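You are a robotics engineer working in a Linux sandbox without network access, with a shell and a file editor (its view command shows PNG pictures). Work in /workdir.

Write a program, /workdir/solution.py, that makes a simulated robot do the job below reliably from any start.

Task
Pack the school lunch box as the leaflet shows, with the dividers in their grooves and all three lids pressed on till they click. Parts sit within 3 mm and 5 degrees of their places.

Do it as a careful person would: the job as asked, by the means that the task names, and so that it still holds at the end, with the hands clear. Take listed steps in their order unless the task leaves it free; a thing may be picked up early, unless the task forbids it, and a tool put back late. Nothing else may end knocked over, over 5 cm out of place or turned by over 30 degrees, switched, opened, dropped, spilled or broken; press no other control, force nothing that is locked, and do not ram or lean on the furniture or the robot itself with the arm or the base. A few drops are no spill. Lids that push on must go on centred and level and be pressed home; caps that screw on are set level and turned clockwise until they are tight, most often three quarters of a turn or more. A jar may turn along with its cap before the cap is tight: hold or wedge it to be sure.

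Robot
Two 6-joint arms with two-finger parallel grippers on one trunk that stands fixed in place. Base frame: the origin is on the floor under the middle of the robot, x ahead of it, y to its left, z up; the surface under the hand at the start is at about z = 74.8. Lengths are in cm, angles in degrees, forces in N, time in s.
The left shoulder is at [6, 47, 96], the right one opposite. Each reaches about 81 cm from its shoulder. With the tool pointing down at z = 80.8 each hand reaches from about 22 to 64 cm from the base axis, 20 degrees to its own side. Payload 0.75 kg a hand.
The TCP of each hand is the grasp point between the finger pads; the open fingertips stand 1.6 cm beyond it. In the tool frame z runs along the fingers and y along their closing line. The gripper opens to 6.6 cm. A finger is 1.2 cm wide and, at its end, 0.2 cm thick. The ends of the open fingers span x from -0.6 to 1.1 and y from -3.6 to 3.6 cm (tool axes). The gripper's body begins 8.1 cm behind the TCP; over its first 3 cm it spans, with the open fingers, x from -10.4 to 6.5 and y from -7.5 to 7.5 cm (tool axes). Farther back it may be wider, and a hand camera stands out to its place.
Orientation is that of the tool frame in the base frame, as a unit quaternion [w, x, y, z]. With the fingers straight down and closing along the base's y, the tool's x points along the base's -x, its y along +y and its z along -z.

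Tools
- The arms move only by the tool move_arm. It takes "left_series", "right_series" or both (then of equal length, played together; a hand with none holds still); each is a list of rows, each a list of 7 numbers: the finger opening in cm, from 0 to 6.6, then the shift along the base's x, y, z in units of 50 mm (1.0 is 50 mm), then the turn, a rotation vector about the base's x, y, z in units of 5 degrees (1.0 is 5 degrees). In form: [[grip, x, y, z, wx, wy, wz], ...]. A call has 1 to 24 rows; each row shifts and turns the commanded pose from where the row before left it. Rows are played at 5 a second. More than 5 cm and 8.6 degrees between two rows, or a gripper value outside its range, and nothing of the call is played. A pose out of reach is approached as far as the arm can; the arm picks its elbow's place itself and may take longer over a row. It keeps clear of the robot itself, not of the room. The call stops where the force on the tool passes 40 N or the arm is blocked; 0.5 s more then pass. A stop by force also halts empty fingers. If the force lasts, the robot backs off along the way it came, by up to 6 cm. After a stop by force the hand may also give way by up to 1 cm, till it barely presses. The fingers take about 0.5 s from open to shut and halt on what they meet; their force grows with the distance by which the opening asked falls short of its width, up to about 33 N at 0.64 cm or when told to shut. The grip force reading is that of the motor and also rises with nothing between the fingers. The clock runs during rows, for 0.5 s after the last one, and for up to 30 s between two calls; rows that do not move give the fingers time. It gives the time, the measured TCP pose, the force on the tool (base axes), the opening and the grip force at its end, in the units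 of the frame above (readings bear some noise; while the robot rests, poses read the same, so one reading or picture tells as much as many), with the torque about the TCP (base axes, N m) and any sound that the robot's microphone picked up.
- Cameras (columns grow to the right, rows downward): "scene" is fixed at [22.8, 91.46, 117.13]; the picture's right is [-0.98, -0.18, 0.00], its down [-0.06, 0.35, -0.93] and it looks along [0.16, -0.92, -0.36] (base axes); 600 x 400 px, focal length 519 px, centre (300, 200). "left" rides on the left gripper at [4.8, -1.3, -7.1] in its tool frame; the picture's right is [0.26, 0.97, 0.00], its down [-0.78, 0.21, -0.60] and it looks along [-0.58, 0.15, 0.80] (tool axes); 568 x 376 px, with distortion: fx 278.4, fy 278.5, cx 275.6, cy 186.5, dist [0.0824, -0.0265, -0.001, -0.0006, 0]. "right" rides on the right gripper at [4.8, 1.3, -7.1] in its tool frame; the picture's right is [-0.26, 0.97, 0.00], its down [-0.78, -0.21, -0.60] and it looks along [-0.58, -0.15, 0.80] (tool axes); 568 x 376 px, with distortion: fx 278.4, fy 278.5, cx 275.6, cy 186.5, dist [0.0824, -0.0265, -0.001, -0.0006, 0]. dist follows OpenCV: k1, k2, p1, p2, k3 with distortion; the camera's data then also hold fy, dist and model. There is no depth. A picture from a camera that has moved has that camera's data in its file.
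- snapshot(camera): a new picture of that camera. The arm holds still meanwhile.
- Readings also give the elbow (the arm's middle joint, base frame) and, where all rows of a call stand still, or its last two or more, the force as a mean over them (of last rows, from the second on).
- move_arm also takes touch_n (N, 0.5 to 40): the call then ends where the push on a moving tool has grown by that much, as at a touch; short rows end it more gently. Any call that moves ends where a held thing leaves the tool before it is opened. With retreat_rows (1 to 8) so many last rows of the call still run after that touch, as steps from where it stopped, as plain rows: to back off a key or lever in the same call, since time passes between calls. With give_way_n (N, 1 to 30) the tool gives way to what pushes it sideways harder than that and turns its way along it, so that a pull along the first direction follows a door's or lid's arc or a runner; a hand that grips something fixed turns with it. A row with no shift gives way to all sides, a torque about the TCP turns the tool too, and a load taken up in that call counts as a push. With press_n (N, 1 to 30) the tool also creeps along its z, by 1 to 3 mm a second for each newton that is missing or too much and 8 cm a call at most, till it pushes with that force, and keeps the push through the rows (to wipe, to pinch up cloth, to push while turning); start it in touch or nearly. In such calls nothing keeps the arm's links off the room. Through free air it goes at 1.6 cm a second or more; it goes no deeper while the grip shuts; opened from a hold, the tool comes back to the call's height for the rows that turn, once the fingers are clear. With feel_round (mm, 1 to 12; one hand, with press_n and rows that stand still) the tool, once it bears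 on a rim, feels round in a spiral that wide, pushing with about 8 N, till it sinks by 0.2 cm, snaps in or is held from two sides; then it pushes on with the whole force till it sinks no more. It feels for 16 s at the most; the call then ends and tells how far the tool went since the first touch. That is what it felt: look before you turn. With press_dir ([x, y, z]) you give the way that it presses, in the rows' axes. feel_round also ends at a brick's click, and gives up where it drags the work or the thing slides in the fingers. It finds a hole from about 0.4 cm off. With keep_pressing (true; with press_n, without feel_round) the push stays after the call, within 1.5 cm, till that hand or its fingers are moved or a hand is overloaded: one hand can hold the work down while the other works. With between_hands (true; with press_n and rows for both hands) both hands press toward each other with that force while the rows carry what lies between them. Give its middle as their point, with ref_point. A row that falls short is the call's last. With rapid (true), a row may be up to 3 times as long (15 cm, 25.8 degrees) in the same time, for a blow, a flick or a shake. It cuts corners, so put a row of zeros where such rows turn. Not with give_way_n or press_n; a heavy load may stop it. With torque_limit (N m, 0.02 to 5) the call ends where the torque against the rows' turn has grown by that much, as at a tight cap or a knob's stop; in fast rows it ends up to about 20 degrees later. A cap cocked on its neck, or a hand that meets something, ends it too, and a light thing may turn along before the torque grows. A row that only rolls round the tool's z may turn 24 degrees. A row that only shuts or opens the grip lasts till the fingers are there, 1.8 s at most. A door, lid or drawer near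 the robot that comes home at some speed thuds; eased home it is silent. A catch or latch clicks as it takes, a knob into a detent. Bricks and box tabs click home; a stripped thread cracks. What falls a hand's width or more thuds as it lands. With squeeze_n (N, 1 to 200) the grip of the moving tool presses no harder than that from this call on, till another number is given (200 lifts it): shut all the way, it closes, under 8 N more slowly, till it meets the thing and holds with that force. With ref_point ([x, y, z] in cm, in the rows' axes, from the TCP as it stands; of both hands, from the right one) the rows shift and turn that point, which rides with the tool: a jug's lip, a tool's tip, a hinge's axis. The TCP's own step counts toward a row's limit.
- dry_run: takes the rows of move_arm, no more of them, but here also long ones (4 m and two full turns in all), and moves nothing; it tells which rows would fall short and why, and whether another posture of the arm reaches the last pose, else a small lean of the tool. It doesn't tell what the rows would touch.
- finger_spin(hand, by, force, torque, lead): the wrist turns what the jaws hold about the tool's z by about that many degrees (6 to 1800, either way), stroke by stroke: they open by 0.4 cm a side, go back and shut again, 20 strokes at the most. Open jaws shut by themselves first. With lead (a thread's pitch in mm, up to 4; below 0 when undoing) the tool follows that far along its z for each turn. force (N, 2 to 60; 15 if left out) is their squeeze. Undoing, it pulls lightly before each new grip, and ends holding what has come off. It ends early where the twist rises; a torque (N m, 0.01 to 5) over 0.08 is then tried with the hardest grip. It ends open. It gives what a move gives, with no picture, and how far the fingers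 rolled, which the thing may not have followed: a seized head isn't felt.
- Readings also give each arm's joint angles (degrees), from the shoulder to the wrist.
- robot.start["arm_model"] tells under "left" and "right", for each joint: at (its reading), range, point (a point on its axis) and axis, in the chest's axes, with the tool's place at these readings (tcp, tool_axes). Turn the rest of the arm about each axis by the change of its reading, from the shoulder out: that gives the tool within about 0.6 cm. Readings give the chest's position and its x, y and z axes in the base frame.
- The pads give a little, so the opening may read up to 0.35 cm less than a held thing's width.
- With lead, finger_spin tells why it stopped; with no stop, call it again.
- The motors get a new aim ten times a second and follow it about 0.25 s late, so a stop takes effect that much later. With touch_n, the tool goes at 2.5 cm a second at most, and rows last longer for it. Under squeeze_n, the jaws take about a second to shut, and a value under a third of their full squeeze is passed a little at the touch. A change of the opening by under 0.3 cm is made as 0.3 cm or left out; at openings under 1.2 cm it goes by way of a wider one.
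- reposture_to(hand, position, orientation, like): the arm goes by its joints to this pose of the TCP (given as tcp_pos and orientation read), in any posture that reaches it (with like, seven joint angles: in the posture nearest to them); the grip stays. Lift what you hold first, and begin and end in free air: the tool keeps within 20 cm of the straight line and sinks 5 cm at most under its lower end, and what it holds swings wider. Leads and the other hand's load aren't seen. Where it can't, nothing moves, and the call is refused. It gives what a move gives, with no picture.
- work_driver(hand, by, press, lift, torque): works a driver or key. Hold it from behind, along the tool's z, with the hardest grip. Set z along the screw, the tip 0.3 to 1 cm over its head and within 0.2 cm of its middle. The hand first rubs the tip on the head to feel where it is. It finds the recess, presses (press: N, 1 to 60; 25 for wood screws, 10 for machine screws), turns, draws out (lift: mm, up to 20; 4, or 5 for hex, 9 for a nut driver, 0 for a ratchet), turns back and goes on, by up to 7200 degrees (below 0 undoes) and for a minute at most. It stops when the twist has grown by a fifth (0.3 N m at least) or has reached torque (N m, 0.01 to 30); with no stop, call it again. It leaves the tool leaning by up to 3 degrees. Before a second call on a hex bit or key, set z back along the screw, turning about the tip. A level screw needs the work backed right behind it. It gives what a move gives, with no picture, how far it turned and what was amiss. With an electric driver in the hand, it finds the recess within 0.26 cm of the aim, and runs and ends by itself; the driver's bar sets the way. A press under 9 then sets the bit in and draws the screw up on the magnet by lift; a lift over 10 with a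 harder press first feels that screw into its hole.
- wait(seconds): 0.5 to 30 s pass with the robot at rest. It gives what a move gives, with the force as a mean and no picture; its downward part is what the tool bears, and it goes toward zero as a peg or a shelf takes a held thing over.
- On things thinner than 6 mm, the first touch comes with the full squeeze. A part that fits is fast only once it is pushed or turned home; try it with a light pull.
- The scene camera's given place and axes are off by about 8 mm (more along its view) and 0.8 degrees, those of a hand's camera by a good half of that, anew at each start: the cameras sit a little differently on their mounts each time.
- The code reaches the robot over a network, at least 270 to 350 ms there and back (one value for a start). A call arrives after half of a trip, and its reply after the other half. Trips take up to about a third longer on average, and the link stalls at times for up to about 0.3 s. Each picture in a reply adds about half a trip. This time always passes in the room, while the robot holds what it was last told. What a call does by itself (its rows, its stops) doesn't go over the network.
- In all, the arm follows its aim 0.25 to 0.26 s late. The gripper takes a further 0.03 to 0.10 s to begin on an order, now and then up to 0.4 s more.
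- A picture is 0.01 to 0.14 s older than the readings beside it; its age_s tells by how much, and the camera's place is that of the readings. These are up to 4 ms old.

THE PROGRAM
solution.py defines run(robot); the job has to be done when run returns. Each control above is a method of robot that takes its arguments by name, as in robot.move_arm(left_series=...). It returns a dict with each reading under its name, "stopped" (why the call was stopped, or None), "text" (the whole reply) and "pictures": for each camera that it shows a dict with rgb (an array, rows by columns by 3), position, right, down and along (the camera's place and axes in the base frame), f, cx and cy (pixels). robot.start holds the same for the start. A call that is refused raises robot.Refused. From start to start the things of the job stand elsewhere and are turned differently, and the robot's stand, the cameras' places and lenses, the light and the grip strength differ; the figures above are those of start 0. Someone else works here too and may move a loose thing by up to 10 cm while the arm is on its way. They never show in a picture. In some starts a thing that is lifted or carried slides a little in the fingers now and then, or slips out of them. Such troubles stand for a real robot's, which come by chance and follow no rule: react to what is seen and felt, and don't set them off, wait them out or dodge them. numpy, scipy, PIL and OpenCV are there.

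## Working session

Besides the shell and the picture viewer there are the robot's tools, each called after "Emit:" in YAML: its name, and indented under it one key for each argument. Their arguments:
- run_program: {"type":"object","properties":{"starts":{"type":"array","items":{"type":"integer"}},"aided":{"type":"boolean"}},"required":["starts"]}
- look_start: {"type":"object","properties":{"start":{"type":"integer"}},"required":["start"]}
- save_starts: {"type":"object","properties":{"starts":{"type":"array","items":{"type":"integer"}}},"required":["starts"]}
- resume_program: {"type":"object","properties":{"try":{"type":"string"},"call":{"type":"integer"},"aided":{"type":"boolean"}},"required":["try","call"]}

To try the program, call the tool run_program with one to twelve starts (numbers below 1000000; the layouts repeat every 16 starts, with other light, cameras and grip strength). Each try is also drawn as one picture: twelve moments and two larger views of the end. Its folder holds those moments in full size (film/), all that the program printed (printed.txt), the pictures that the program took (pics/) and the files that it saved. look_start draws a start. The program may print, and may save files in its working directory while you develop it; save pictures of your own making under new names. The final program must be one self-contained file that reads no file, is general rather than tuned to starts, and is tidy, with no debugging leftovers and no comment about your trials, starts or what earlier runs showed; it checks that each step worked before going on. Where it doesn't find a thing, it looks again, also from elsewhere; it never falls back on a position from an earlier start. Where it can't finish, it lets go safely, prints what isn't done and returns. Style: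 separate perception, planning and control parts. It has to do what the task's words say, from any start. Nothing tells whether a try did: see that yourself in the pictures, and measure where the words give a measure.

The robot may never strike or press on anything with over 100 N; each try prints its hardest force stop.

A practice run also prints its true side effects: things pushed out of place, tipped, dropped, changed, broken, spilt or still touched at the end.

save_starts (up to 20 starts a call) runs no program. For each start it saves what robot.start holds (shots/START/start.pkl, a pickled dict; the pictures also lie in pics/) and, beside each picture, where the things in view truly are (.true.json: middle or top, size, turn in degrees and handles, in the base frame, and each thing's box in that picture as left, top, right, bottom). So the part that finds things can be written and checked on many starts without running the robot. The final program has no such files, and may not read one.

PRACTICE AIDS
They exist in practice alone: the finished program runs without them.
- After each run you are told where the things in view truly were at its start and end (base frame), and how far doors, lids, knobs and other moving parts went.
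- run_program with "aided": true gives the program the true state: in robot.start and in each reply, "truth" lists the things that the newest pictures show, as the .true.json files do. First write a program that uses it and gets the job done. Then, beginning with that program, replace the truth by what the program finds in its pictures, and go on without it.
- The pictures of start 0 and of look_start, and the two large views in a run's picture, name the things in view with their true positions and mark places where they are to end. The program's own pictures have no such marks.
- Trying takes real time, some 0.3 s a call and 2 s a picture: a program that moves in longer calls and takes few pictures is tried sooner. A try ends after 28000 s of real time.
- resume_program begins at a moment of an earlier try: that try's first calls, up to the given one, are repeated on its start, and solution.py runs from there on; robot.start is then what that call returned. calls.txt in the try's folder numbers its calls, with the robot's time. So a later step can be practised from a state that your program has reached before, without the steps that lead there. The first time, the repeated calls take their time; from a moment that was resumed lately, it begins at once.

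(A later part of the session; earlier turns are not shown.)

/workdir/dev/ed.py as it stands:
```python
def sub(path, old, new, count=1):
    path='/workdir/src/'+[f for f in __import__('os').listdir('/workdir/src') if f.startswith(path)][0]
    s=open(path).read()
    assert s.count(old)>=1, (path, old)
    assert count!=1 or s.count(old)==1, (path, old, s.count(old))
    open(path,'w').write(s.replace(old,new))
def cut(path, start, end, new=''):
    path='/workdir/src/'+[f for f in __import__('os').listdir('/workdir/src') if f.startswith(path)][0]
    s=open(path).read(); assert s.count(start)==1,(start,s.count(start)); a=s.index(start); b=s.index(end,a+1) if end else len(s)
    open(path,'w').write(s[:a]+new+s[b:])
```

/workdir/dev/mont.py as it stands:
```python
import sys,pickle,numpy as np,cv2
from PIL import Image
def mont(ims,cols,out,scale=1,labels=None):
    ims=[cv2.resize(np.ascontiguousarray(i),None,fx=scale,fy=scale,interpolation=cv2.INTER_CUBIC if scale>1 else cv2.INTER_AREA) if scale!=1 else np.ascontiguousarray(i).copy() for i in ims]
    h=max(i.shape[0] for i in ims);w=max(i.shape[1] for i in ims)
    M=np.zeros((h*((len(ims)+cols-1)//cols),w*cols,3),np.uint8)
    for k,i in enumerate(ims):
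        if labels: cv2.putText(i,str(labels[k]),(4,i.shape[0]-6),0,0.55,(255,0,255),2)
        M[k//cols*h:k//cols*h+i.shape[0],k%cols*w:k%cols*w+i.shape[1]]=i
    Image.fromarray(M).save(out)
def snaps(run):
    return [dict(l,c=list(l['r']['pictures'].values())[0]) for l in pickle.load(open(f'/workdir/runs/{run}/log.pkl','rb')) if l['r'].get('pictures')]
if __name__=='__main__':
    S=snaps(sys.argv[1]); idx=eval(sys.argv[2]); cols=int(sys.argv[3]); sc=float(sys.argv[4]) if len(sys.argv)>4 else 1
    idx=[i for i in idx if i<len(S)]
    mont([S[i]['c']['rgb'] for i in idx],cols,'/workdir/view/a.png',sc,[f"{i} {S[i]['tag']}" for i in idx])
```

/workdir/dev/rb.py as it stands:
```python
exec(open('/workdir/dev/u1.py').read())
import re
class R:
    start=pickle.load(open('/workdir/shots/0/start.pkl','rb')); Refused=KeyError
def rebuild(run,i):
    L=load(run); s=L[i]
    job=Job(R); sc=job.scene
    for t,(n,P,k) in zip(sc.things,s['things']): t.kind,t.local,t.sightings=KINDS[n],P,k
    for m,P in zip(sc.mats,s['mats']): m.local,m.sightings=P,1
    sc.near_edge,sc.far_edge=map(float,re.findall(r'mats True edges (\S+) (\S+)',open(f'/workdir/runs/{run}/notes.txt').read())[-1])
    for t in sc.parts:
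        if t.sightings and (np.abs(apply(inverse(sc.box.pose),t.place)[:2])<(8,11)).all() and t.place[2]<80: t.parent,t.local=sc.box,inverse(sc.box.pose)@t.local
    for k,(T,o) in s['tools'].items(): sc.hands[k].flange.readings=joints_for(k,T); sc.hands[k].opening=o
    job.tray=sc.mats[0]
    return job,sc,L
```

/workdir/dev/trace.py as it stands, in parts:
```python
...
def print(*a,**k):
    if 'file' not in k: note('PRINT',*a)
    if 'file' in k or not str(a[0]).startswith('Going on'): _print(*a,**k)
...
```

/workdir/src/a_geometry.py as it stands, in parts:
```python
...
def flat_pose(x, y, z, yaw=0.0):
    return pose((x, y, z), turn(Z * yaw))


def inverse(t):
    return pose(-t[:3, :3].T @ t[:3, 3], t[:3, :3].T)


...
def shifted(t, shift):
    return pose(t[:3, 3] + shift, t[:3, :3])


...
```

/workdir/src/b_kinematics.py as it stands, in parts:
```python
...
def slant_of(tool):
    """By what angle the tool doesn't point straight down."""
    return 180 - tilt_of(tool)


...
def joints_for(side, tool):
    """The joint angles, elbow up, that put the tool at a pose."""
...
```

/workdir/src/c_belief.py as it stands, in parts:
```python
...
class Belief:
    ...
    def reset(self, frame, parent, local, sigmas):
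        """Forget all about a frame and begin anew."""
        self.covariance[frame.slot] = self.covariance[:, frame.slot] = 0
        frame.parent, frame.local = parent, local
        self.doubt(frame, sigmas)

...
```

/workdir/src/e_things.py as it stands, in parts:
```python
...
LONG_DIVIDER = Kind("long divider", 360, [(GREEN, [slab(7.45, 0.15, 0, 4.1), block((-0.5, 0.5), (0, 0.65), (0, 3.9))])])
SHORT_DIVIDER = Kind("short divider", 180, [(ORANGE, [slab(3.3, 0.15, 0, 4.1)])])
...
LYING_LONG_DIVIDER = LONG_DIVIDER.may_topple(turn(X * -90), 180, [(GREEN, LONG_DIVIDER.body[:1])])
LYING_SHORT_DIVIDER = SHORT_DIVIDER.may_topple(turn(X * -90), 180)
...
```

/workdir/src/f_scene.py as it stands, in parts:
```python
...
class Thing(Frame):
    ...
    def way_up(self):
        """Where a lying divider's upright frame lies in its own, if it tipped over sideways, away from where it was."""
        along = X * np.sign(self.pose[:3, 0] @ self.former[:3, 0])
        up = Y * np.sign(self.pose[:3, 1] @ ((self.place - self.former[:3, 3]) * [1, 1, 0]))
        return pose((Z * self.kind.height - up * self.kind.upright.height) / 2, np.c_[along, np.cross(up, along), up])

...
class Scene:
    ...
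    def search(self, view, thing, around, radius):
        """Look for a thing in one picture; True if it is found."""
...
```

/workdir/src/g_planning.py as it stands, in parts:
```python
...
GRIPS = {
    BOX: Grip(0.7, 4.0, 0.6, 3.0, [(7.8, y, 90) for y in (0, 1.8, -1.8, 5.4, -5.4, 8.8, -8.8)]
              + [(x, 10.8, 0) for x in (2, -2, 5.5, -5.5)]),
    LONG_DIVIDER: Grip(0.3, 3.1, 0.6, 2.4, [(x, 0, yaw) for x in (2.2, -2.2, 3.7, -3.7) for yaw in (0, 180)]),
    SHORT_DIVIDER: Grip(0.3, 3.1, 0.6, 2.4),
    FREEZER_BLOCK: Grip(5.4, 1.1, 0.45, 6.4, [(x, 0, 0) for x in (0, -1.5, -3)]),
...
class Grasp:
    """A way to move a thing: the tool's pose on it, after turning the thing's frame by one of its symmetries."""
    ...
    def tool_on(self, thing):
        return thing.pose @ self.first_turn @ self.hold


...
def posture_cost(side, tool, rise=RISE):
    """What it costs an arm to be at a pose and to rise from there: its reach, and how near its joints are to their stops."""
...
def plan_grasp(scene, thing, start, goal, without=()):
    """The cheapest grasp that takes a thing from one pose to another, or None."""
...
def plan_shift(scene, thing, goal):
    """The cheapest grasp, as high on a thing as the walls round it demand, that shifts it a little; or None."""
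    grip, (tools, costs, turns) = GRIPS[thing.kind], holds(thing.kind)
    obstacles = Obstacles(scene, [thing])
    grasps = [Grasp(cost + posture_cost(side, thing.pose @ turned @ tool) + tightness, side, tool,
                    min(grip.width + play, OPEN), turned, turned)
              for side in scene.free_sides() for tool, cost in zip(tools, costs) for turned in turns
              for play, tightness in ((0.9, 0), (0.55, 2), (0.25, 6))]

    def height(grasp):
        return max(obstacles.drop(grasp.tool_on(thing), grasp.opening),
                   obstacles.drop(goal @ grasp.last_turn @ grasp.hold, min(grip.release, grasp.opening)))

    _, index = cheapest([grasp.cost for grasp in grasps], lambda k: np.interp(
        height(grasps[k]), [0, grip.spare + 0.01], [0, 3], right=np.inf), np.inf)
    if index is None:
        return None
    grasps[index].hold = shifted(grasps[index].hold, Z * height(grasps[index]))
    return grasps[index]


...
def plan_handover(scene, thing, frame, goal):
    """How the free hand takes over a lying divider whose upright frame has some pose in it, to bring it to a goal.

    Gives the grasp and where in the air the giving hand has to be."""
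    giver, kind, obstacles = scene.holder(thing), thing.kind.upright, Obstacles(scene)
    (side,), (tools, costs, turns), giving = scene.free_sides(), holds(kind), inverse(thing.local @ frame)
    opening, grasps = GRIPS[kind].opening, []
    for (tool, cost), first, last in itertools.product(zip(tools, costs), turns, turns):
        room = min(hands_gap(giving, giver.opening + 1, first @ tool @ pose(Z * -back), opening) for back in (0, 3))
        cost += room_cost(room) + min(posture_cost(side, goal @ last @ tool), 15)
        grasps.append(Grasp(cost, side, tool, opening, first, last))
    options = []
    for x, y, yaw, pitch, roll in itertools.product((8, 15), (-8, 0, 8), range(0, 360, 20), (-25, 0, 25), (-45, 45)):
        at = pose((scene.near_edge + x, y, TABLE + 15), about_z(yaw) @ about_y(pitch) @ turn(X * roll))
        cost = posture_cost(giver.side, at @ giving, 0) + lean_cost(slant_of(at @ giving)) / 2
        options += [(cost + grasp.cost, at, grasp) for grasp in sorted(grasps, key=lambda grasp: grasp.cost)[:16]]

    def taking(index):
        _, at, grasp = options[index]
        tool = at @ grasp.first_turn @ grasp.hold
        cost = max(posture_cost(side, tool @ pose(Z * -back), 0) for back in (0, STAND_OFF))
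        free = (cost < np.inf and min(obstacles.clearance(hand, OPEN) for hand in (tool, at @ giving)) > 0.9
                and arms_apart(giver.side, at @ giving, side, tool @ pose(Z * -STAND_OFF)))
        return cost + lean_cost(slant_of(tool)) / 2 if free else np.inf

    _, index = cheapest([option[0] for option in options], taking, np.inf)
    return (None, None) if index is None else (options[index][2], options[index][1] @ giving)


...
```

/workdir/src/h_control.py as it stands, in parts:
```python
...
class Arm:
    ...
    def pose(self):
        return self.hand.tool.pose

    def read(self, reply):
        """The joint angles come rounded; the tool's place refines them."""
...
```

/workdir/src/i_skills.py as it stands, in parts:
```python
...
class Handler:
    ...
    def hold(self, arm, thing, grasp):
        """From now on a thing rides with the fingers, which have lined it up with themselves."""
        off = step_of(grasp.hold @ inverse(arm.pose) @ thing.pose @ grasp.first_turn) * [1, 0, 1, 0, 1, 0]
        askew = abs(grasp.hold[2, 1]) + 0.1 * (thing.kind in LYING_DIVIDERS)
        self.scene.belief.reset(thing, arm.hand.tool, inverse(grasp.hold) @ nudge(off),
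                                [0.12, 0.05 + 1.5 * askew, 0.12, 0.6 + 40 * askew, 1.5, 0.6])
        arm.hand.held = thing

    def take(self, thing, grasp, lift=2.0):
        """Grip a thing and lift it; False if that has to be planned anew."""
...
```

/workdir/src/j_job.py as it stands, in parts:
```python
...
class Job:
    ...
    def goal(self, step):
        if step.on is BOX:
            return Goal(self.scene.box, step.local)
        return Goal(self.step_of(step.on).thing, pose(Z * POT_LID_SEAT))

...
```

```bash
cd /workdir; cat dev/u1.py | head -40; cat dev/z1.py; grep -n "way_up" -A14 src/f_scene.py | head -60; sed -n 1,126p src/b_kinematics.py
```

```text
exec(open('/workdir/dev/an.py').read())
import glob
def readlog(run):
    d=f'/workdir/runs/{run}'
    if os.path.exists(d+'/log.pkl'): return pickle.load(open(d+'/log.pkl','rb'))
    L=[]; fs=sorted(glob.glob(d+'/pics/*.png'),key=lambda f:int(os.path.basename(f).split('_')[0]))[3:]
    with open(d+'/log.pkls','rb') as f:
        while f.peek(1): L.append(pickle.load(f)); L[-1]['file']=fs[len(L)-1] if len(L)<=len(fs) else None
    return L
def fetch(s):
    r=s['c']['rgb']
    if r is None: s['c']['rgb']=np.ascontiguousarray(cv2.imread(s['file'])[...,::-1])
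    elif r.ndim<3: s['c']['rgb']=cv2.imdecode(r,1)
    return s
def pic(s): return Picture(fetch(s)['c'],s.get('warmth',1.0))
class Lazy(list):
    def __getitem__(s,i):
        r=list.__getitem__(s,i)
        return [fetch(x) for x in r] if isinstance(i,slice) else fetch(r)
def load(run): return Lazy(readlog(run))
def sheet(ims,cols,name,scale=1):
    ims=[cv2.resize(i,None,fx=scale,fy=scale,interpolation=cv2.INTER_AREA) if scale!=1 else i for i in ims]
    h=max(i.shape[0] for i in ims); w=max(i.shape[1] for i in ims)
    ims=[np.pad(i,((0,h-i.shape[0]),(0,w-i.shape[1]),(0,0))) for i in ims]
    while len(ims)%cols: ims.append(np.zeros_like(ims[0]))
    im=np.vstack([np.hstack(ims[k:k+cols]) for k in range(0,len(ims),cols)])
    cv2.imwrite(f'/workdir/tmp/{name}.png',im[...,::-1])
def label(im,t):
    im=np.ascontiguousarray(im).astype(np.uint8).copy(); cv2.putText(im,str(t),(4,18),0,.6,(255,255,0),2); return im
def wires(s,im=None,kinds=None):
    p=pic(s); im=(s['c']['rgb'] if im is None else im).copy()
    K={k.name:k for k in globals().values() if isinstance(k,Kind)}
    for n,P,k in s['things']:
        if k and (kinds is None or n in kinds):
            a=apply(inverse(s['cam'])@P,K[n].wire); a=a[a[:,2]>1]
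            for x in p.pixels(a[::3]):
                if abs(x).max()<2000: cv2.circle(im,tuple(np.round(x).astype(int).tolist()),0,(255,0,0),-1)
    return im
KINDS={k.name:k for k in list(globals().values()) if isinstance(k,Kind) and k.upright is k}
NAMES={'lunch box':'teal lunch box','sandwich':'sandwich quarter','purple pot':'purple snack pot','yellow pot':'yellow snack pot','muffin':'chocolate muffin','box lid':'lunch box lid'}
exec(open('/workdir/dev/rb.py').read())
# replay of a census for one lost thing: run, first picture, count, kind name
import time
KINDS={k.name:k for k in list(globals().values()) if isinstance(k,Kind) and k.upright is k}
run,i0,n,name=sys.argv[1],int(sys.argv[2]),int(sys.argv[3]),sys.argv[4]
job,sc,L=rebuild(run,i0)
t=[t for t in sc.parts if t.kind.name==name and not t.sightings][0]; t.lose()
print('former',t.former[:3,3],'truth',L[i0+n-1]['truth'][NAMES.get(name,name)])
c=Census(sc,[t]); ims=[]
for i in range(i0,i0+n):
    s=L[i]; p=pic(s)
    cam=Frame(Belief(),None,s['cam'],np.array([.15,.15,.15,.3,.3,.3])); v=View(sc,p,cam)
    v.grippers=[(inverse(T)@s['cam'],fingers(o)+PALM*(k!=s['side'])) for k,(T,o) in s['tools'].items()]
    target=s['cam'][:3,3]+s['cam'][:3,2]*(s['cam'][2,3]-TABLE)/-s['cam'][2,2]
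    t0=time.time(); done=c.add(v,target)
    print(i,done,f'{time.time()-t0:.1f}s',[(k.kind is not k.kind.upright,k.sigmas[3],round(k.merit,2),k.sightings,k.middle.round(1).tolist(),round(yaw_of(k.pose)),round(tilt_of(k.pose))) for k in sorted(c.claims,key=lambda k:-k.merit)[:3]])
    if done: break
for j in range(i0,i+1)[-6:]:
    s=L[j]; im=s['c']['rgb'].copy()
    if t.sightings:
        a=apply(inverse(s['cam'])@t.pose,t.kind.wire); a=a[a[:,2]>1]
        for x in pic(s).pixels(a[::2]):
            if abs(x).max()<2000: cv2.circle(im,tuple(np.round(x).astype(int).tolist()),0,(255,0,0),-1)
    ims.append(label(im,j))
sheet(ims,2,'a')
26:    def way_up(self):
27-        """Where a lying divider's upright frame lies in its own, if it tipped over sideways, away from where it was."""
28-        along = X * np.sign(self.pose[:3, 0] @ self.former[:3, 0])
29-        up = Y * np.sign(self.pose[:3, 1] @ ((self.place - self.former[:3, 3]) * [1, 1, 0]))
30-        return pose((Z * self.kind.height - up * self.kind.upright.height) / 2, np.c_[along, np.cross(up, along), up])
31-
32-    @property
33-    def place(self):
34-        return self.pose[:3, 3]
35-
36-    @property
37-    def middle(self):
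38-        return apply(self.pose, Z * self.kind.height / 2)
39-
40-


# =============================================================================
# Kinematics
# =============================================================================
SIDES = ("left", "right")
SHOULDERS = {"left": np.array([6.0, 47.0, 96.0]), "right": np.array([6.0, -47.0, 96.0])}
UPPER_ARM, UPPER_ARM_BEND, FOREARM, HAND = 30.594, 11.31, 30.0, 19.99
JOINT_RANGES = np.array([[-175, 175], [-104, 70], [2, 157], [-175, 175], [-105, 126], [-175, 175]])
DOWN = np.diag([-1.0, 1.0, -1.0])
OPEN = 6.6


def about_y(angle):
    c, s = np.cos(angle * DEG), np.sin(angle * DEG)
    return np.array([[c, 0, s], [0, 1, 0], [-s, 0, c]])


def about_z(angle):
    c, s = np.cos(angle * DEG), np.sin(angle * DEG)
    return np.array([[c, -s, 0], [s, c, 0], [0, 0, 1]])


def leaning(yaw, lean):
    """The tool pointing down, leaning forward about its level closing line."""
    return about_z(yaw) @ about_y(-lean) @ DOWN


def slant_of(tool):
    """By what angle the tool doesn't point straight down."""
    return 180 - tilt_of(tool)


def chain(side, joints):
    """The tool's pose, and each joint's point and axis."""
    waist = about_z(joints[0])
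    forearm = waist @ about_y(joints[1] + joints[2])
    rolled = forearm @ about_z(joints[3])
    hand = rolled @ about_y(joints[4]) @ about_z(joints[5])
    shoulder = SHOULDERS[side]
    elbow = shoulder + (waist @ about_y(joints[1] + UPPER_ARM_BEND))[:, 2] * UPPER_ARM
    wrist = elbow + forearm[:, 2] * FOREARM
    points = np.array([shoulder, shoulder, elbow, wrist, wrist, wrist])
    axes = np.array([Z, waist[:, 1], waist[:, 1], forearm[:, 2], rolled[:, 1], hand[:, 2]])
    return pose(wrist + hand[:, 2] * HAND, hand), points, axes


def tool_at(side, joints):
    return chain(side, joints)[0]


def wrist_of(tool):
    return tool[:3, 3] - tool[:3, 2] * HAND


def stretch(side, tool):
    """The distance from shoulder to wrist."""
    return np.linalg.norm(wrist_of(tool) - SHOULDERS[side])


def toward_shoulder(side, point):
    """The level direction from a point to a shoulder."""
    way = (SHOULDERS[side] - point) * [1, 1, 0]
    return way / np.linalg.norm(way)


def joints_for(side, tool):
    """The joint angles, elbow up, that put the tool at a pose."""
    x, y, z = wrist_of(tool) - SHOULDERS[side]
    cosine = (x * x + y * y + z * z - UPPER_ARM ** 2 - FOREARM ** 2) / (2 * UPPER_ARM * FOREARM)
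    bend = np.arccos(np.clip(cosine, -1, 1))
    waist = np.arctan2(y, x) / DEG
    upper = (np.arctan2(np.hypot(x, y), z)
             - np.arctan2(FOREARM * np.sin(bend), UPPER_ARM + FOREARM * np.cos(bend))) / DEG
    rest = (about_z(waist) @ about_y(upper + bend / DEG)).T @ tool[:3, :3]
    return np.array([waist, upper - UPPER_ARM_BEND, bend / DEG + UPPER_ARM_BEND,
                     np.arctan2(rest[1, 2], rest[0, 2]) / DEG,
                     np.arccos(np.clip(rest[2, 2], -1, 1)) / DEG,
                     np.arctan2(rest[2, 1], -rest[2, 0]) / DEG])


def lever_arms(side, joints, point):
    """How far a point that rides with the tool moves for a degree of each joint."""
    _, points, axes = chain(side, joints)
    return np.cross(axes, point - points).T * DEG


def within_range(joints, margin):
    """Whether joint angles keep off their stops, and the wrist off its dead centre."""
    margins = margin * np.array([1, 0.3, 1, 1, 1, 1])
    inside = (joints > JOINT_RANGES[:, 0] + margins) & (joints < JOINT_RANGES[:, 1] - margins)
    return inside.all() and joints[4] > margin


def yaw_and_lean(tool):
    """The tool's turn about the vertical, and the rotation vector of its lean after that turn."""
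    rotation = tool[:3, :3] @ DOWN
    axis = np.cross(rotation[2], Z)
    lean = axis / (np.linalg.norm(axis) + 1e-12) * tilt_of(rotation)
    return yaw_of(rotation @ turn(-lean)), lean


def line(start, goal):
    """Close poses on the straight way from one pose to another."""
    distance, angle = gap(start, goal)
    return [between(start, goal, share) for share in np.linspace(0, 1, int(max(distance, angle / 3)) + 2)]


def sweep(side, start, goal, bulge):
    """Close poses along which the hand turns the way its joints allow, and the wrist bulges so far off a straight line."""
    (yaw, lean), (last_yaw, last_lean) = yaw_and_lean(start), yaw_and_lean(goal)
    reach = max(stretch(side, start), stretch(side, goal), 57) + 1
    for swing in sorted(wrap(last_yaw - yaw) + np.array([-360, 0, 360]), key=abs):
        count = int(max(gap(start, goal)[0] / 1.5, abs(swing) / 4, np.linalg.norm(last_lean - lean) / 3, 2 * bulge)) + 2
        path = []
        for share in np.linspace(0, 1, count):
            rotation = about_z(yaw + share * swing) @ turn(lean + share * (last_lean - lean)) @ DOWN
            wrist = (1 - share) * wrist_of(start) + share * wrist_of(goal)
            position = wrist + HAND * rotation[:, 2] - bulge * np.sin(np.pi * share) * toward_shoulder(side, wrist)
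            position[2] = (1 - share) * start[2, 3] + share * goal[2, 3]
            path.append(pose(position, rotation))
        joints = np.array([joints_for(side, tool) for tool in path])
        if (np.abs(np.diff(joints, axis=0)).max() < 60 and all(within_range(q, 5.0) for q in joints[1:-1])
                and all(stretch(side, tool) < reach for tool in path)):
            return path
    return None
```

```bash
cd /workdir; cat dev/an.py | head -20; grep -n "turn_up\|plan_handover" dev/*.py | head; ls runs | grep '^022'; grep -n "slot_in\|drag" runs/022_start154/notes.txt | head
```

```text
import sys,os,pickle; sys.path.insert(0,'/workdir/dev')
for f in sorted(os.listdir('/workdir/src')):
    if f.endswith('.py'): exec(compile(open(f'/workdir/src/{f}').read(),f,'exec'))
from mont import mont, snaps
np.set_printoptions(precision=2,suppress=True,linewidth=180)
def rect(s,o,u,v,w,h,res=40,frame=np.eye(4)):
    p=Picture(s['c']); U,V=np.meshgrid((np.arange(w*res)+.5)/res-w/2,(np.arange(h*res)+.5)/res-h/2)
    P=np.asarray(o)+U[...,None]*np.asarray(u)+V[...,None]*np.asarray(v)
    m=p.pixels(apply(inverse(s['cam'])@frame,P)).astype(np.float32)
    return cv2.remap(s['c']['rgb'],m[...,0],m[...,1],cv2.INTER_CUBIC)
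def gam(im,g=.55): return (255*(im/255.)**g).astype(np.uint8)
def overlay(p,parts,size=380,reach=3):
    px=np.vstack([q[2] for q in parts]) if parts else np.array([[100,100],[400,300.]])
    lo,hi=px.min(0)-10,px.max(0)+10; k=size/(hi-lo).max(); M=np.array([[k,0,-k*lo[0]],[0,k,-k*lo[1]]])
    im=cv2.warpAffine(gam(p.rgb,.75),M,(size,size),flags=cv2.INTER_CUBIC)
    for c,P,x,n in parts:
        e=find_edges(p,c,x,n,reach)
        for a,b in zip(x,e):
            cv2.circle(im,tuple(np.round((a-lo)*k*8).astype(int).tolist()),10,(0,255,0) if abs(b)<1.5 else (255,0,0),-1,cv2.LINE_AA,3)
    return im
dev/drop.py:22:traced(Job,'turn_up'); traced(Handler,'hand_over'); traced(Handler,'meet',lambda r,s,g,t,f,goal:note('MEET',short(r),joints_for(g.side,g.pose).round(),joints_for(t.side,t.pose).round(),TR.true(g.hand.held)))
022_start145
022_start147
022_start149
022_start150
022_start151
022_start152
022_start154
022_start155
022_start156
022_start159
18:  42   190 drag P[41.5  -1.95 74.8 ]
25:  66   264 slot_in left goal[0.   3.6  0.33]
29:  68   269 !! slot_in Trouble('the long divider slipped out of the fingers')
```

```bash
cd /workdir; cat > dev/h1.py <<'EOF'
exec(open('/workdir/dev/rb.py').read())
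import time
rng=np.random.default_rng(0)
for run in sys.argv[1:]:
    i=int(re.search(r'^\s*(\d+)\s+\d+ slot_in',open(f'/workdir/runs/{run}/notes.txt').read(),re.M).group(1))
    for kind,lying,steps in ((LONG_DIVIDER,LYING_LONG_DIVIDER,(0,1)),(SHORT_DIVIDER,LYING_SHORT_DIVIDER,(2,3))):
      for sgn in (1,-1):
        job,sc,L=rebuild(run,i-4)
        ts=[t for t in sc.parts if t.kind is kind]
        if kind is SHORT_DIVIDER:
            for t in sc.parts:
                if t.kind is LONG_DIVIDER: t.sightings=0
        t=ts[0]; ts[1].sightings=0; t.former=t.pose.copy()
        P=t.pose@pose(Y*sgn*2.5)@flat_pose(0,0,0,rng.uniform(-8,8)); P[2,3]+=1.2
        t.kind,t.local=lying,P
        g=plan_grasp(sc,t,t.pose,t.pose)
        if not g: print(run,kind.name,sgn,'no grasp',t.place); continue
        hand=sc.hands[g.side]; hand.flange.readings=joints_for(g.side,g.tool_on(t)); hand.opening=4.1
        sc.belief.reset(t,hand.tool,inverse(g.hold),[.1]*6); hand.held=t
        fr=t.way_up(); out=[]
        for k in steps:
            t0=time.time(); gr,tool=plan_handover(sc,t,fr,job.goal(job.steps[k]).pose)
            out.append((None if gr is None else (round(gr.cost,1),round(float(slant_of(tool))),gr.hold[:3,3].round(1).tolist()),round(time.time()-t0,1)))
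        print(run,kind.name,sgn,g.side,round(g.cost,1),out)
EOF
timeout 550 python3 dev/h1.py 022_start154 022_start145 022_start147 022_start152
```

```text
022_start154 long divider 1 left 0.9 [((np.float64(15.4), 45, [1.9, 0.0, 4.2]), 1.4), ((np.float64(0.9), 45, [1.9, 0.0, 4.2]), 1.7)]
022_start154 long divider -1 left 0.9 [((np.float64(15.6), 45, [2.8, 0.0, 4.0]), 2.4), ((np.float64(1.3), 45, [2.8, 0.0, 4.0]), 1.9)]
022_start154 short divider 1 left 0.5 [((np.float64(3.4), 50, [-0.2, 0.0, 4.2]), 0.7), ((np.float64(2.3), 50, [-0.2, 0.0, 4.2]), 1.0)]
022_start154 short divider -1 left 0.5 [((np.float64(3.4), 50, [-0.2, 0.0, 4.2]), 0.8), ((np.float64(2.3), 50, [-0.2, 0.0, 4.2]), 1.0)]
022_start145 long divider 1 left 10.0 [((np.float64(15.3), 45, [1.8, 0.0, 4.1]), 1.8), ((np.float64(15.3), 45, [1.8, 0.0, 4.1]), 1.8)]
022_start145 long divider -1 left 1.2 [((np.float64(15.6), 48, [2.0, 0.0, 4.2]), 2.4), ((np.float64(15.6), 48, [2.0, 0.0, 4.2]), 2.5)]
022_start145 short divider 1 left 0.7 [((np.float64(17.2), 48, [-0.2, 0.0, 4.2]), 1.2), ((np.float64(4.1), 48, [-0.3, 0.0, 4.2]), 0.6)]
022_start145 short divider -1 left 10.3 [((np.float64(15.1), 48, [0.5, 0.0, 4.1]), 1.6), ((np.float64(4.0), 63, [-0.3, 0.0, 4.2]), 0.8)]
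022_start147 long divider 1 no grasp [ 75.27   9.79 151.09]
022_start147 long divider -1 no grasp [ 75.06   4.8  151.11]
022_start147 short divider 1 left 0.5 [((np.float64(3.6), 50, [-0.2, 0.0, 4.2]), 0.6), ((np.float64(2.2), 50, [-0.2, 0.0, 4.2]), 1.0)]
022_start147 short divider -1 left 0.6 [((np.float64(3.5), 50, [-0.3, 0.0, 4.2]), 0.9), ((np.float64(2.2), 45, [-0.2, 0.0, 4.2]), 1.3)]
022_start152 long divider 1 no grasp [ 74.49  -1.79 151.11]
022_start152 long divider -1 no grasp [ 74.29   3.21 151.11]
022_start152 short divider 1 left 0.5 [((np.float64(3.4), 50, [-0.2, 0.0, 4.2]), 0.6), ((np.float64(2.3), 50, [-0.2, 0.0, 4.2]), 1.1)]
022_start152 short divider -1 left 2.1 [((np.float64(3.4), 59, [-0.2, 0.0, 4.2]), 0.9), ((np.float64(0.6), 47, [0.3, 0.0, 4.2]), 1.3)]
```

```bash
cd /workdir; cat > /tmp/e1.py <<'EOF'
exec(open('/workdir/dev/ed.py').read())
sub('g_','''        grasps.append(Grasp(cost, side, tool, opening, first, last))
    options = []
''','''        grasps[int((first @ tool)[0, 0] > 0)].append(Grasp(cost, side, tool, opening, first, last))
    grasps = [grasp for one_way in grasps for grasp in sorted(one_way, key=lambda grasp: grasp.cost)[:10]]
    options = []
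''')
sub('g_','''    opening, grasps = GRIPS[kind].opening, []
''','''    opening, grasps = GRIPS[kind].opening, ([], [])
''')
sub('g_','''for grasp in sorted(grasps, key=lambda grasp: grasp.cost)[:16]]''','''for grasp in grasps]''')
EOF
python3 /tmp/e1.py
cat > dev/h1.py <<'EOF'
exec(open('/workdir/dev/rb.py').read())
import time
rng=np.random.default_rng(0)
for run in sys.argv[1:]:
    i=int(re.search(r'^\s*(\d+)\s+\d+ take',open(f'/workdir/runs/{run}/notes.txt').read()[open(f'/workdir/runs/{run}/notes.txt').read().find('drag'):] if 0 else open(f'/workdir/runs/{run}/notes.txt').read(),re.M).group(1))
    i=int(re.search(r'^\s*(\d+)\s+\d+ take.*long div',open(f'/workdir/runs/{run}/notes.txt').read(),re.M).group(1))
    for kind,lying,steps in ((LONG_DIVIDER,LYING_LONG_DIVIDER,(0,1)),):
      for sgn,which in ((1,0),(-1,1)):
       for end in (0,1):
        job,sc,L=rebuild(run,i)
        ts=[t for t in sc.parts if t.kind is kind]
        t=ts[which]; ts[1-which].sightings=0; t.former=t.pose.copy()
        P=t.pose@pose(Y*sgn*2.5)@flat_pose(0,0,0,rng.uniform(-8,8)); P[2,3]+=1.2
        t.kind,t.local=lying,P
        H=holds(lying); _h=holds
        holds=lambda k,H=H,_h=_h: (H[0],H[1],H[2][end:end+1]) if k is lying else _h(k)
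        g=plan_grasp(sc,t,t.pose,t.pose); holds=_h
        if not g: print(run,kind.name,sgn,end,'no grasp',t.place); continue
        hand=sc.hands[g.side]; hand.flange.readings=joints_for(g.side,g.tool_on(t)); hand.opening=4.1
        sc.belief.reset(t,hand.tool,inverse(g.hold),[.1]*6); hand.held=t
        fr=t.way_up(); out=[]
        for k in steps:
            t0=time.time(); G=job.goal(job.steps[k]).pose; gr,tool=plan_handover(sc,t,fr,G)
            best=gr and min(posture_cost(gr.side,shifted(G,np.array([dx,dy,0]))@gr.last_turn@gr.hold,2) for dx in (-3,0,3) for dy in range(-16,17,4))
            out.append((None if gr is None else (float(round(gr.cost,1)),'moved',round(best,1),round(float(slant_of(tool))),gr.hold[:3,3].round(1).tolist()),round(time.time()-t0,1)))
        print(run,sgn,end,g.side,round(g.cost,1),out)
EOF
timeout 550 python3 dev/h1.py 022_start154 022_start145 022_start147 022_start152 022_start150 022_start151
```

```text
022_start154 1 0 left 0.9 [((15.4, 'moved', np.float64(0.7), 45, [1.9, 0.0, 4.2]), 1.7), ((0.9, 'moved', np.float64(0.1), 45, [1.9, 0.0, 4.2]), 1.9)]
022_start154 1 1 left 1.5 [((3.4, 'moved', np.float64(0.2), 48, [-2.3, 0.0, 4.2]), 1.4), (None, 3.1)]
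022_start154 -1 0 left 1.0 [((15.6, 'moved', np.float64(0.2), 45, [2.8, 0.0, 4.0]), 2.7), ((1.3, 'moved', np.float64(0.5), 45, [2.8, 0.0, 4.0]), 2.0)]
022_start154 -1 1 left 1.5 [((3.4, 'moved', np.float64(0.2), 48, [-2.3, 0.0, 4.2]), 1.9), (None, 2.4)]
022_start145 1 0 left 10.0 [((15.3, 'moved', inf, 47, [1.8, 0.0, 4.1]), 2.1), ((15.3, 'moved', np.float64(0.3), 47, [1.8, 0.0, 4.1]), 2.2)]
022_start145 1 1 left 37.4 [((16.0, 'moved', np.float64(2.8), 21, [-4.3, 0.0, 4.0]), 2.3), ((16.0, 'moved', np.float64(4.0), 21, [-4.3, 0.0, 4.0]), 2.3)]
022_start145 long divider -1 0 no grasp [ 74.99  35.94 151.25]
022_start145 long divider -1 1 no grasp [ 74.99  35.94 151.25]
022_start147 long divider 1 0 no grasp [ 75.45   9.66 151.08]
022_start147 long divider 1 1 no grasp [ 75.45   9.66 151.08]
022_start147 long divider -1 0 no grasp [ 75.01   2.47 151.12]
022_start147 long divider -1 1 no grasp [ 75.01   2.47 151.12]
022_start152 long divider 1 0 no grasp [ 74.5   -2.03 153.84]
022_start152 long divider 1 1 no grasp [ 74.5   -2.03 153.84]
022_start152 long divider -1 0 no grasp [ 74.33   5.29 151.1 ]
022_start152 long divider -1 1 no grasp [ 74.33   5.29 151.1 ]
022_start150 long divider 1 0 no grasp [ 73.21  10.22 151.15]
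022_start150 long divider 1 1 no grasp [ 73.21  10.22 151.15]
022_start150 long divider -1 0 no grasp [ 73.79   2.89 153.86]
022_start150 long divider -1 1 no grasp [ 73.79   2.89 153.86]
022_start151 long divider 1 0 no grasp [ 76.19  -4.63 151.26]
022_start151 long divider 1 1 no grasp [ 76.19  -4.63 151.26]
022_start151 long divider -1 0 no grasp [ 75.57   2.64 151.24]
022_start151 long divider -1 1 no grasp [ 75.57   2.64 151.24]
```

```bash
cd /workdir; head -30 runs/022_start147/notes.txt | cut -c1-200
```

```text
   3    10   #0 adopt lunch box m1.02 [46.14  3.99 74.8 ] y-1 t0 [46.2, 3.8, 77.1]
   3    10 calibrate left
   7    25  fingers True [ 0.31  0.09 -0.18 -0.2  -0.18 -0.11]
   8    29 offsets [-0.09  0.14 -0.17  1.39 -2.33 -1.96] w1.00 true [46.2, 3.8] 0 est [47.26  4.06] 0.4
   8    29 calibrate right
  13    49  fingers True [-0.29 -0.01 -0.11  0.2  -0.1   0.44]
  14    54 offsets [ 0.31  0.08 -0.14 -1.68 -0.98 -1.27] w1.00 true [46.2, 3.8] 0 est [46.72  3.59] -0.4
  20    78 mat [46.  33.5] -2 1.52
  20    78 mat [ 46.5 -26.5] 0 1.23
  20    78 mats True edges 28.0 64.0 [[45.5, 33.8, 76.0], [46.2, -26.2, 75.4]]
  24   137 found 21 []
  24   137 move_to purple pot P[ 49. -17.  76.] <right c0.5 at[0.15 0.  ] y0 l15 t60,30>
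  24   137  take purple pot <right c0.5 at[0.15 0.  ] y0 l15 t60,30>
  31   164     grip right 0 -> 5.42 8.5
  32   167     #23 r purple pot True 128/131 v0.93 true [-15.1  -1.5   4.5] foot 2.0 y-95 t0 est [-15.12  -1.47   4.47] y58.9 t0.2
  32   167  set_down right goal[ 49. -17.  76.] 2.0
  35   176     #24 r purple pot True 128/133 v0.95 true [  2.2 -20.5  10.7] foot 8.1 y-124 t0 est [  2.24 -20.48  10.67] y30.1 t0.2
  39   188 drag P[37.    1.58 74.8 ]
  47   208    grip left 0 -> 0.66 24.4
  55   232  INSPECT lunch box true [36.6, 2.1] -1 est [37.06  1.85] -0.9
  55   232 take long divider <left c0.9 at[-1.84  0.  ] y0 l5 t0,0>
  57   238    #29 adopt long divider m0.98 [38.89 38.75 76.  ] y-92 t0 [38.4, 39.0, 78.0]
  60   246    grip left 0 -> 0.2 24.0
  61   249    #31 l long divider True 68/68 v0.49 true [ 1.36 36.83  5.3 ] foot 3.2 y-1 t1 est [ 1.44 36.76  5.3 ] y-90.1 t0.7
  61   249 slot_in left goal[0.   3.6  0.33]
  66   267    #32 l long divider True 68/68 v0.49 true [-0.17  4.1  10.9 ] foot 8.2 y90 t5 est [-0.02  3.87 10.9 ] y0.5 t5.6
  66   267    #33 r long divider True 79/79 v1.23 true [-0.17  4.1  10.9 ] foot 8.2 y90 t5 est [-0.03  3.9  10.9 ] y0.5 t5.1
  67   271    #34 l long divider True 65/65 v0.46 true [0.03 3.9  7.9 ] foot 5.2 y89 t5 est [0.19 3.67 7.88] y0.1 t5.1
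  67   271    #35 r long divider True 67/75 v1.21 true [0.03 3.9  7.9 ] foot 5.2 y89 t5 est [0.15 3.7  7.89] y0.1 t5.1
  68   274    #36 l long divider True 67/67 v0.48 true [-0.07  3.9   8.  ] foot 5.3 y89 t5 est [0.07 3.8  7.98] y-0.1 t5.2
```

```bash
cd /workdir; python3 - <<'EOF'
s=open('/workdir/dev/h1.py').read().split('\n')
s=[l for l in s if not l.startswith('    i=int(')]
k=[n for n,l in enumerate(s) if l.startswith('for run in')][0]
s.insert(k+1,"    txt=open(f'/workdir/runs/{run}/notes.txt').read(); i=int(re.search(r'#(\\d+)',txt[txt.find('take long divider'):]).group(1))")
open('/workdir/dev/h1.py','w').write('\n'.join(s))
EOF
(timeout 550 python3 dev/h1.py 022_start154 022_start145 022_start147 022_start152 022_start149 > tmp/h1a.txt &  timeout 550 python3 dev/h1.py 022_start150 022_start151 022_start155 022_start156 022_start159 > tmp/h1b.txt; wait); cat tmp/h1a.txt tmp/h1b.txt | sed 's/np.float64//g; s/022_start//'
```

```text
154 1 0 left 0.9 [((15.4, 'moved', (0.7), 45, [1.9, 0.0, 4.2]), 1.5), ((0.9, 'moved', (0.1), 45, [1.9, 0.0, 4.2]), 1.7)]
154 1 1 left 1.5 [((3.4, 'moved', (0.2), 48, [-2.3, 0.0, 4.2]), 1.3), (None, 3.0)]
154 -1 0 left 1.0 [((15.6, 'moved', (0.1), 45, [2.8, 0.0, 4.0]), 2.6), ((1.3, 'moved', (0.5), 45, [2.8, 0.0, 4.0]), 1.9)]
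154 -1 1 left 1.5 [((3.4, 'moved', (0.2), 48, [-2.3, 0.0, 4.2]), 1.7), (None, 2.2)]
145 1 0 left 9.7 [((15.4, 'moved', inf, 45, [1.9, 0.0, 4.2]), 1.9), ((15.4, 'moved', (0.2), 45, [1.9, 0.0, 4.2]), 2.0)]
145 1 1 left 37.5 [((16.0, 'moved', (2.5), 21, [-4.3, 0.0, 4.0]), 2.2), ((16.0, 'moved', (3.6), 21, [-4.3, 0.0, 4.0]), 2.2)]
145 -1 0 left 1.8 [((15.2, 'moved', inf, 45, [2.7, 0.0, 4.1]), 2.7), ((15.2, 'moved', (0.7), 45, [2.7, 0.0, 4.1]), 2.7)]
145 -1 1 left 1.9 [((15.4, 'moved', (3.0), 45, [-1.9, 0.0, 4.2]), 1.9), ((15.4, 'moved', (2.8), 45, [-1.9, 0.0, 4.2]), 1.9)]
147 1 0 left 26.1 [((15.4, 'moved', (0.6), 33, [1.9, 0.0, 4.2]), 2.1), ((1.1, 'moved', (0.1), 33, [1.9, 0.0, 4.2]), 2.2)]
147 1 1 left 37.5 [((4.5, 'moved', (0.3), 32, [-2.3, 0.0, 4.2]), 1.9), ((16.0, 'moved', (0.0), 21, [-4.3, 0.0, 4.0]), 2.6)]
147 -1 0 left 1.2 [((15.6, 'moved', (0.7), 45, [2.0, 0.0, 4.2]), 2.6), ((1.2, 'moved', (0.2), 45, [2.1, 0.0, 4.2]), 2.2)]
147 -1 1 left 1.3 [((4.6, 'moved', (0.2), 45, [-2.2, 0.0, 4.2]), 2.3), (None, 2.6)]
152 1 0 left 10.0 [((15.2, 'moved', (0.6), 45, [1.8, 0.0, 4.1]), 1.9), ((1.0, 'moved', (0.1), 45, [2.0, 0.0, 4.2]), 2.1)]
152 1 1 left 8.7 [((4.1, 'moved', (0.3), 53, [-2.3, 0.0, 4.2]), 2.2), ((3.1, 'moved', (0.1), 45, [-4.0, 0.0, 4.2]), 3.2)]
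152 -1 0 left 1.2 [((15.6, 'moved', (0.7), 45, [2.0, 0.0, 4.2]), 2.7), ((1.0, 'moved', (0.1), 45, [2.0, 0.0, 4.2]), 2.3)]
152 -1 1 left 1.4 [((4.2, 'moved', (0.2), 45, [-2.2, 0.0, 4.2]), 2.5), (None, 2.8)]
149 1 0 left 1.0 [((15.7, 'moved', (0.6), 45, [3.3, 0.0, 4.1]), 2.2), ((1.2, 'moved', (0.1), 45, [2.0, 0.0, 4.2]), 2.3)]
149 1 1 left 1.4 [((4.6, 'moved', (0.3), 48, [-2.3, 0.0, 4.2]), 1.7), (None, 4.0)]
149 -1 0 left 1.1 [((15.8, 'moved', (0.1), 45, [4.2, 0.0, 4.1]), 3.0), ((1.2, 'moved', (0.2), 48, [2.1, 0.0, 4.2]), 2.6)]
149 -1 1 left 1.4 [((4.7, 'moved', (0.2), 45, [-3.7, 0.0, 4.2]), 2.4), (None, 2.8)]
150 1 0 left 13.2 [((15.2, 'moved', (0.6), 45, [1.8, 0.0, 4.1]), 2.0), ((0.8, 'moved', (0.1), 45, [2.0, 0.0, 4.2]), 2.0)]
150 1 1 left 11.6 [((3.2, 'moved', (0.2), 53, [-2.2, 0.0, 4.2]), 2.6), ((1.3, 'moved', (0.1), 48, [-2.4, 0.0, 4.2]), 2.6)]
150 -1 0 left 2.6 [(None, 3.7), ((1.1, 'moved', (0.2), 43, [2.1, 0.0, 4.2]), 2.1)]
150 -1 1 left 2.0 [((3.2, 'moved', (0.2), 46, [-2.2, 0.0, 4.2]), 2.2), ((2.2, 'moved', (0.5), 45, [-1.7, 0.0, 4.1]), 1.6)]
151 1 0 left 1.0 [((15.6, 'moved', (0.7), 45, [2.0, 0.0, 4.2]), 2.1), ((0.8, 'moved', (0.1), 45, [2.0, 0.0, 4.2]), 2.0)]
151 1 1 left 1.5 [((2.8, 'moved', (0.2), 48, [-2.2, 0.0, 4.2]), 2.1), (None, 3.8)]
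151 -1 0 left 1.0 [((15.6, 'moved', (0.7), 48, [2.0, 0.0, 4.2]), 3.2), ((0.8, 'moved', (0.1), 48, [2.0, 0.0, 4.2]), 2.4)]
151 -1 1 left 1.4 [((2.8, 'moved', (0.2), 45, [-2.2, 0.0, 4.2]), 2.4), (None, 2.7)]
155 1 0 left 24.5 [((8.5, 'moved', (0.2), 58, [-2.1, 0.0, 4.2]), 0.7), ((1.6, 'moved', (0.2), 57, [2.2, -0.0, 4.2]), 1.7)]
155 1 1 left 38.2 [((4.8, 'moved', (0.2), 32, [-2.3, 0.0, 4.2]), 1.5), ((15.9, 'moved', (0.8), 32, [-2.1, 0.0, 4.2]), 1.9)]
155 -1 0 left 0.9 [((15.6, 'moved', (0.5), 45, [2.8, 0.0, 4.0]), 2.2), ((1.4, 'moved', (0.1), 50, [2.1, 0.0, 4.2]), 2.0)]
155 -1 1 left 1.4 [((4.8, 'moved', (0.3), 48, [-2.4, 0.0, 4.2]), 1.7), (None, 2.2)]
156 1 0 left 1.1 [((15.6, 'moved', inf, 45, [2.0, 0.0, 4.2]), 1.2), ((15.6, 'moved', (0.2), 45, [2.0, 0.0, 4.2]), 1.2)]
156 1 1 left 1.2 [((15.8, 'moved', (4.2), 48, [-4.2, 0.0, 4.1]), 1.5), ((15.8, 'moved', inf, 48, [-4.2, 0.0, 4.1]), 1.4)]
156 -1 0 left 1.1 [((15.8, 'moved', inf, 48, [4.2, 0.0, 4.1]), 1.4), ((15.8, 'moved', (0.8), 48, [4.2, 0.0, 4.1]), 1.4)]
156 -1 1 left 1.2 [((15.6, 'moved', (3.2), 45, [-2.0, 0.0, 4.2]), 1.2), ((15.6, 'moved', inf, 45, [-2.0, 0.0, 4.2]), 1.3)]
159 1 0 left 0.8 [(None, 2.5), ((0.6, 'moved', (0.1), 45, [1.9, 0.0, 4.2]), 2.1)]
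159 1 1 left 1.7 [((2.0, 'moved', (0.2), 48, [-2.1, 0.0, 4.2]), 2.4), (None, 3.9)]
159 -1 0 left 0.9 [(None, 4.0), ((0.6, 'moved', (0.1), 45, [1.9, 0.0, 4.2]), 2.6)]
159 -1 1 left 1.6 [((2.1, 'moved', (0.1), 45, [-2.0, 0.0, 4.2]), 2.6), (None, 3.0)]
```

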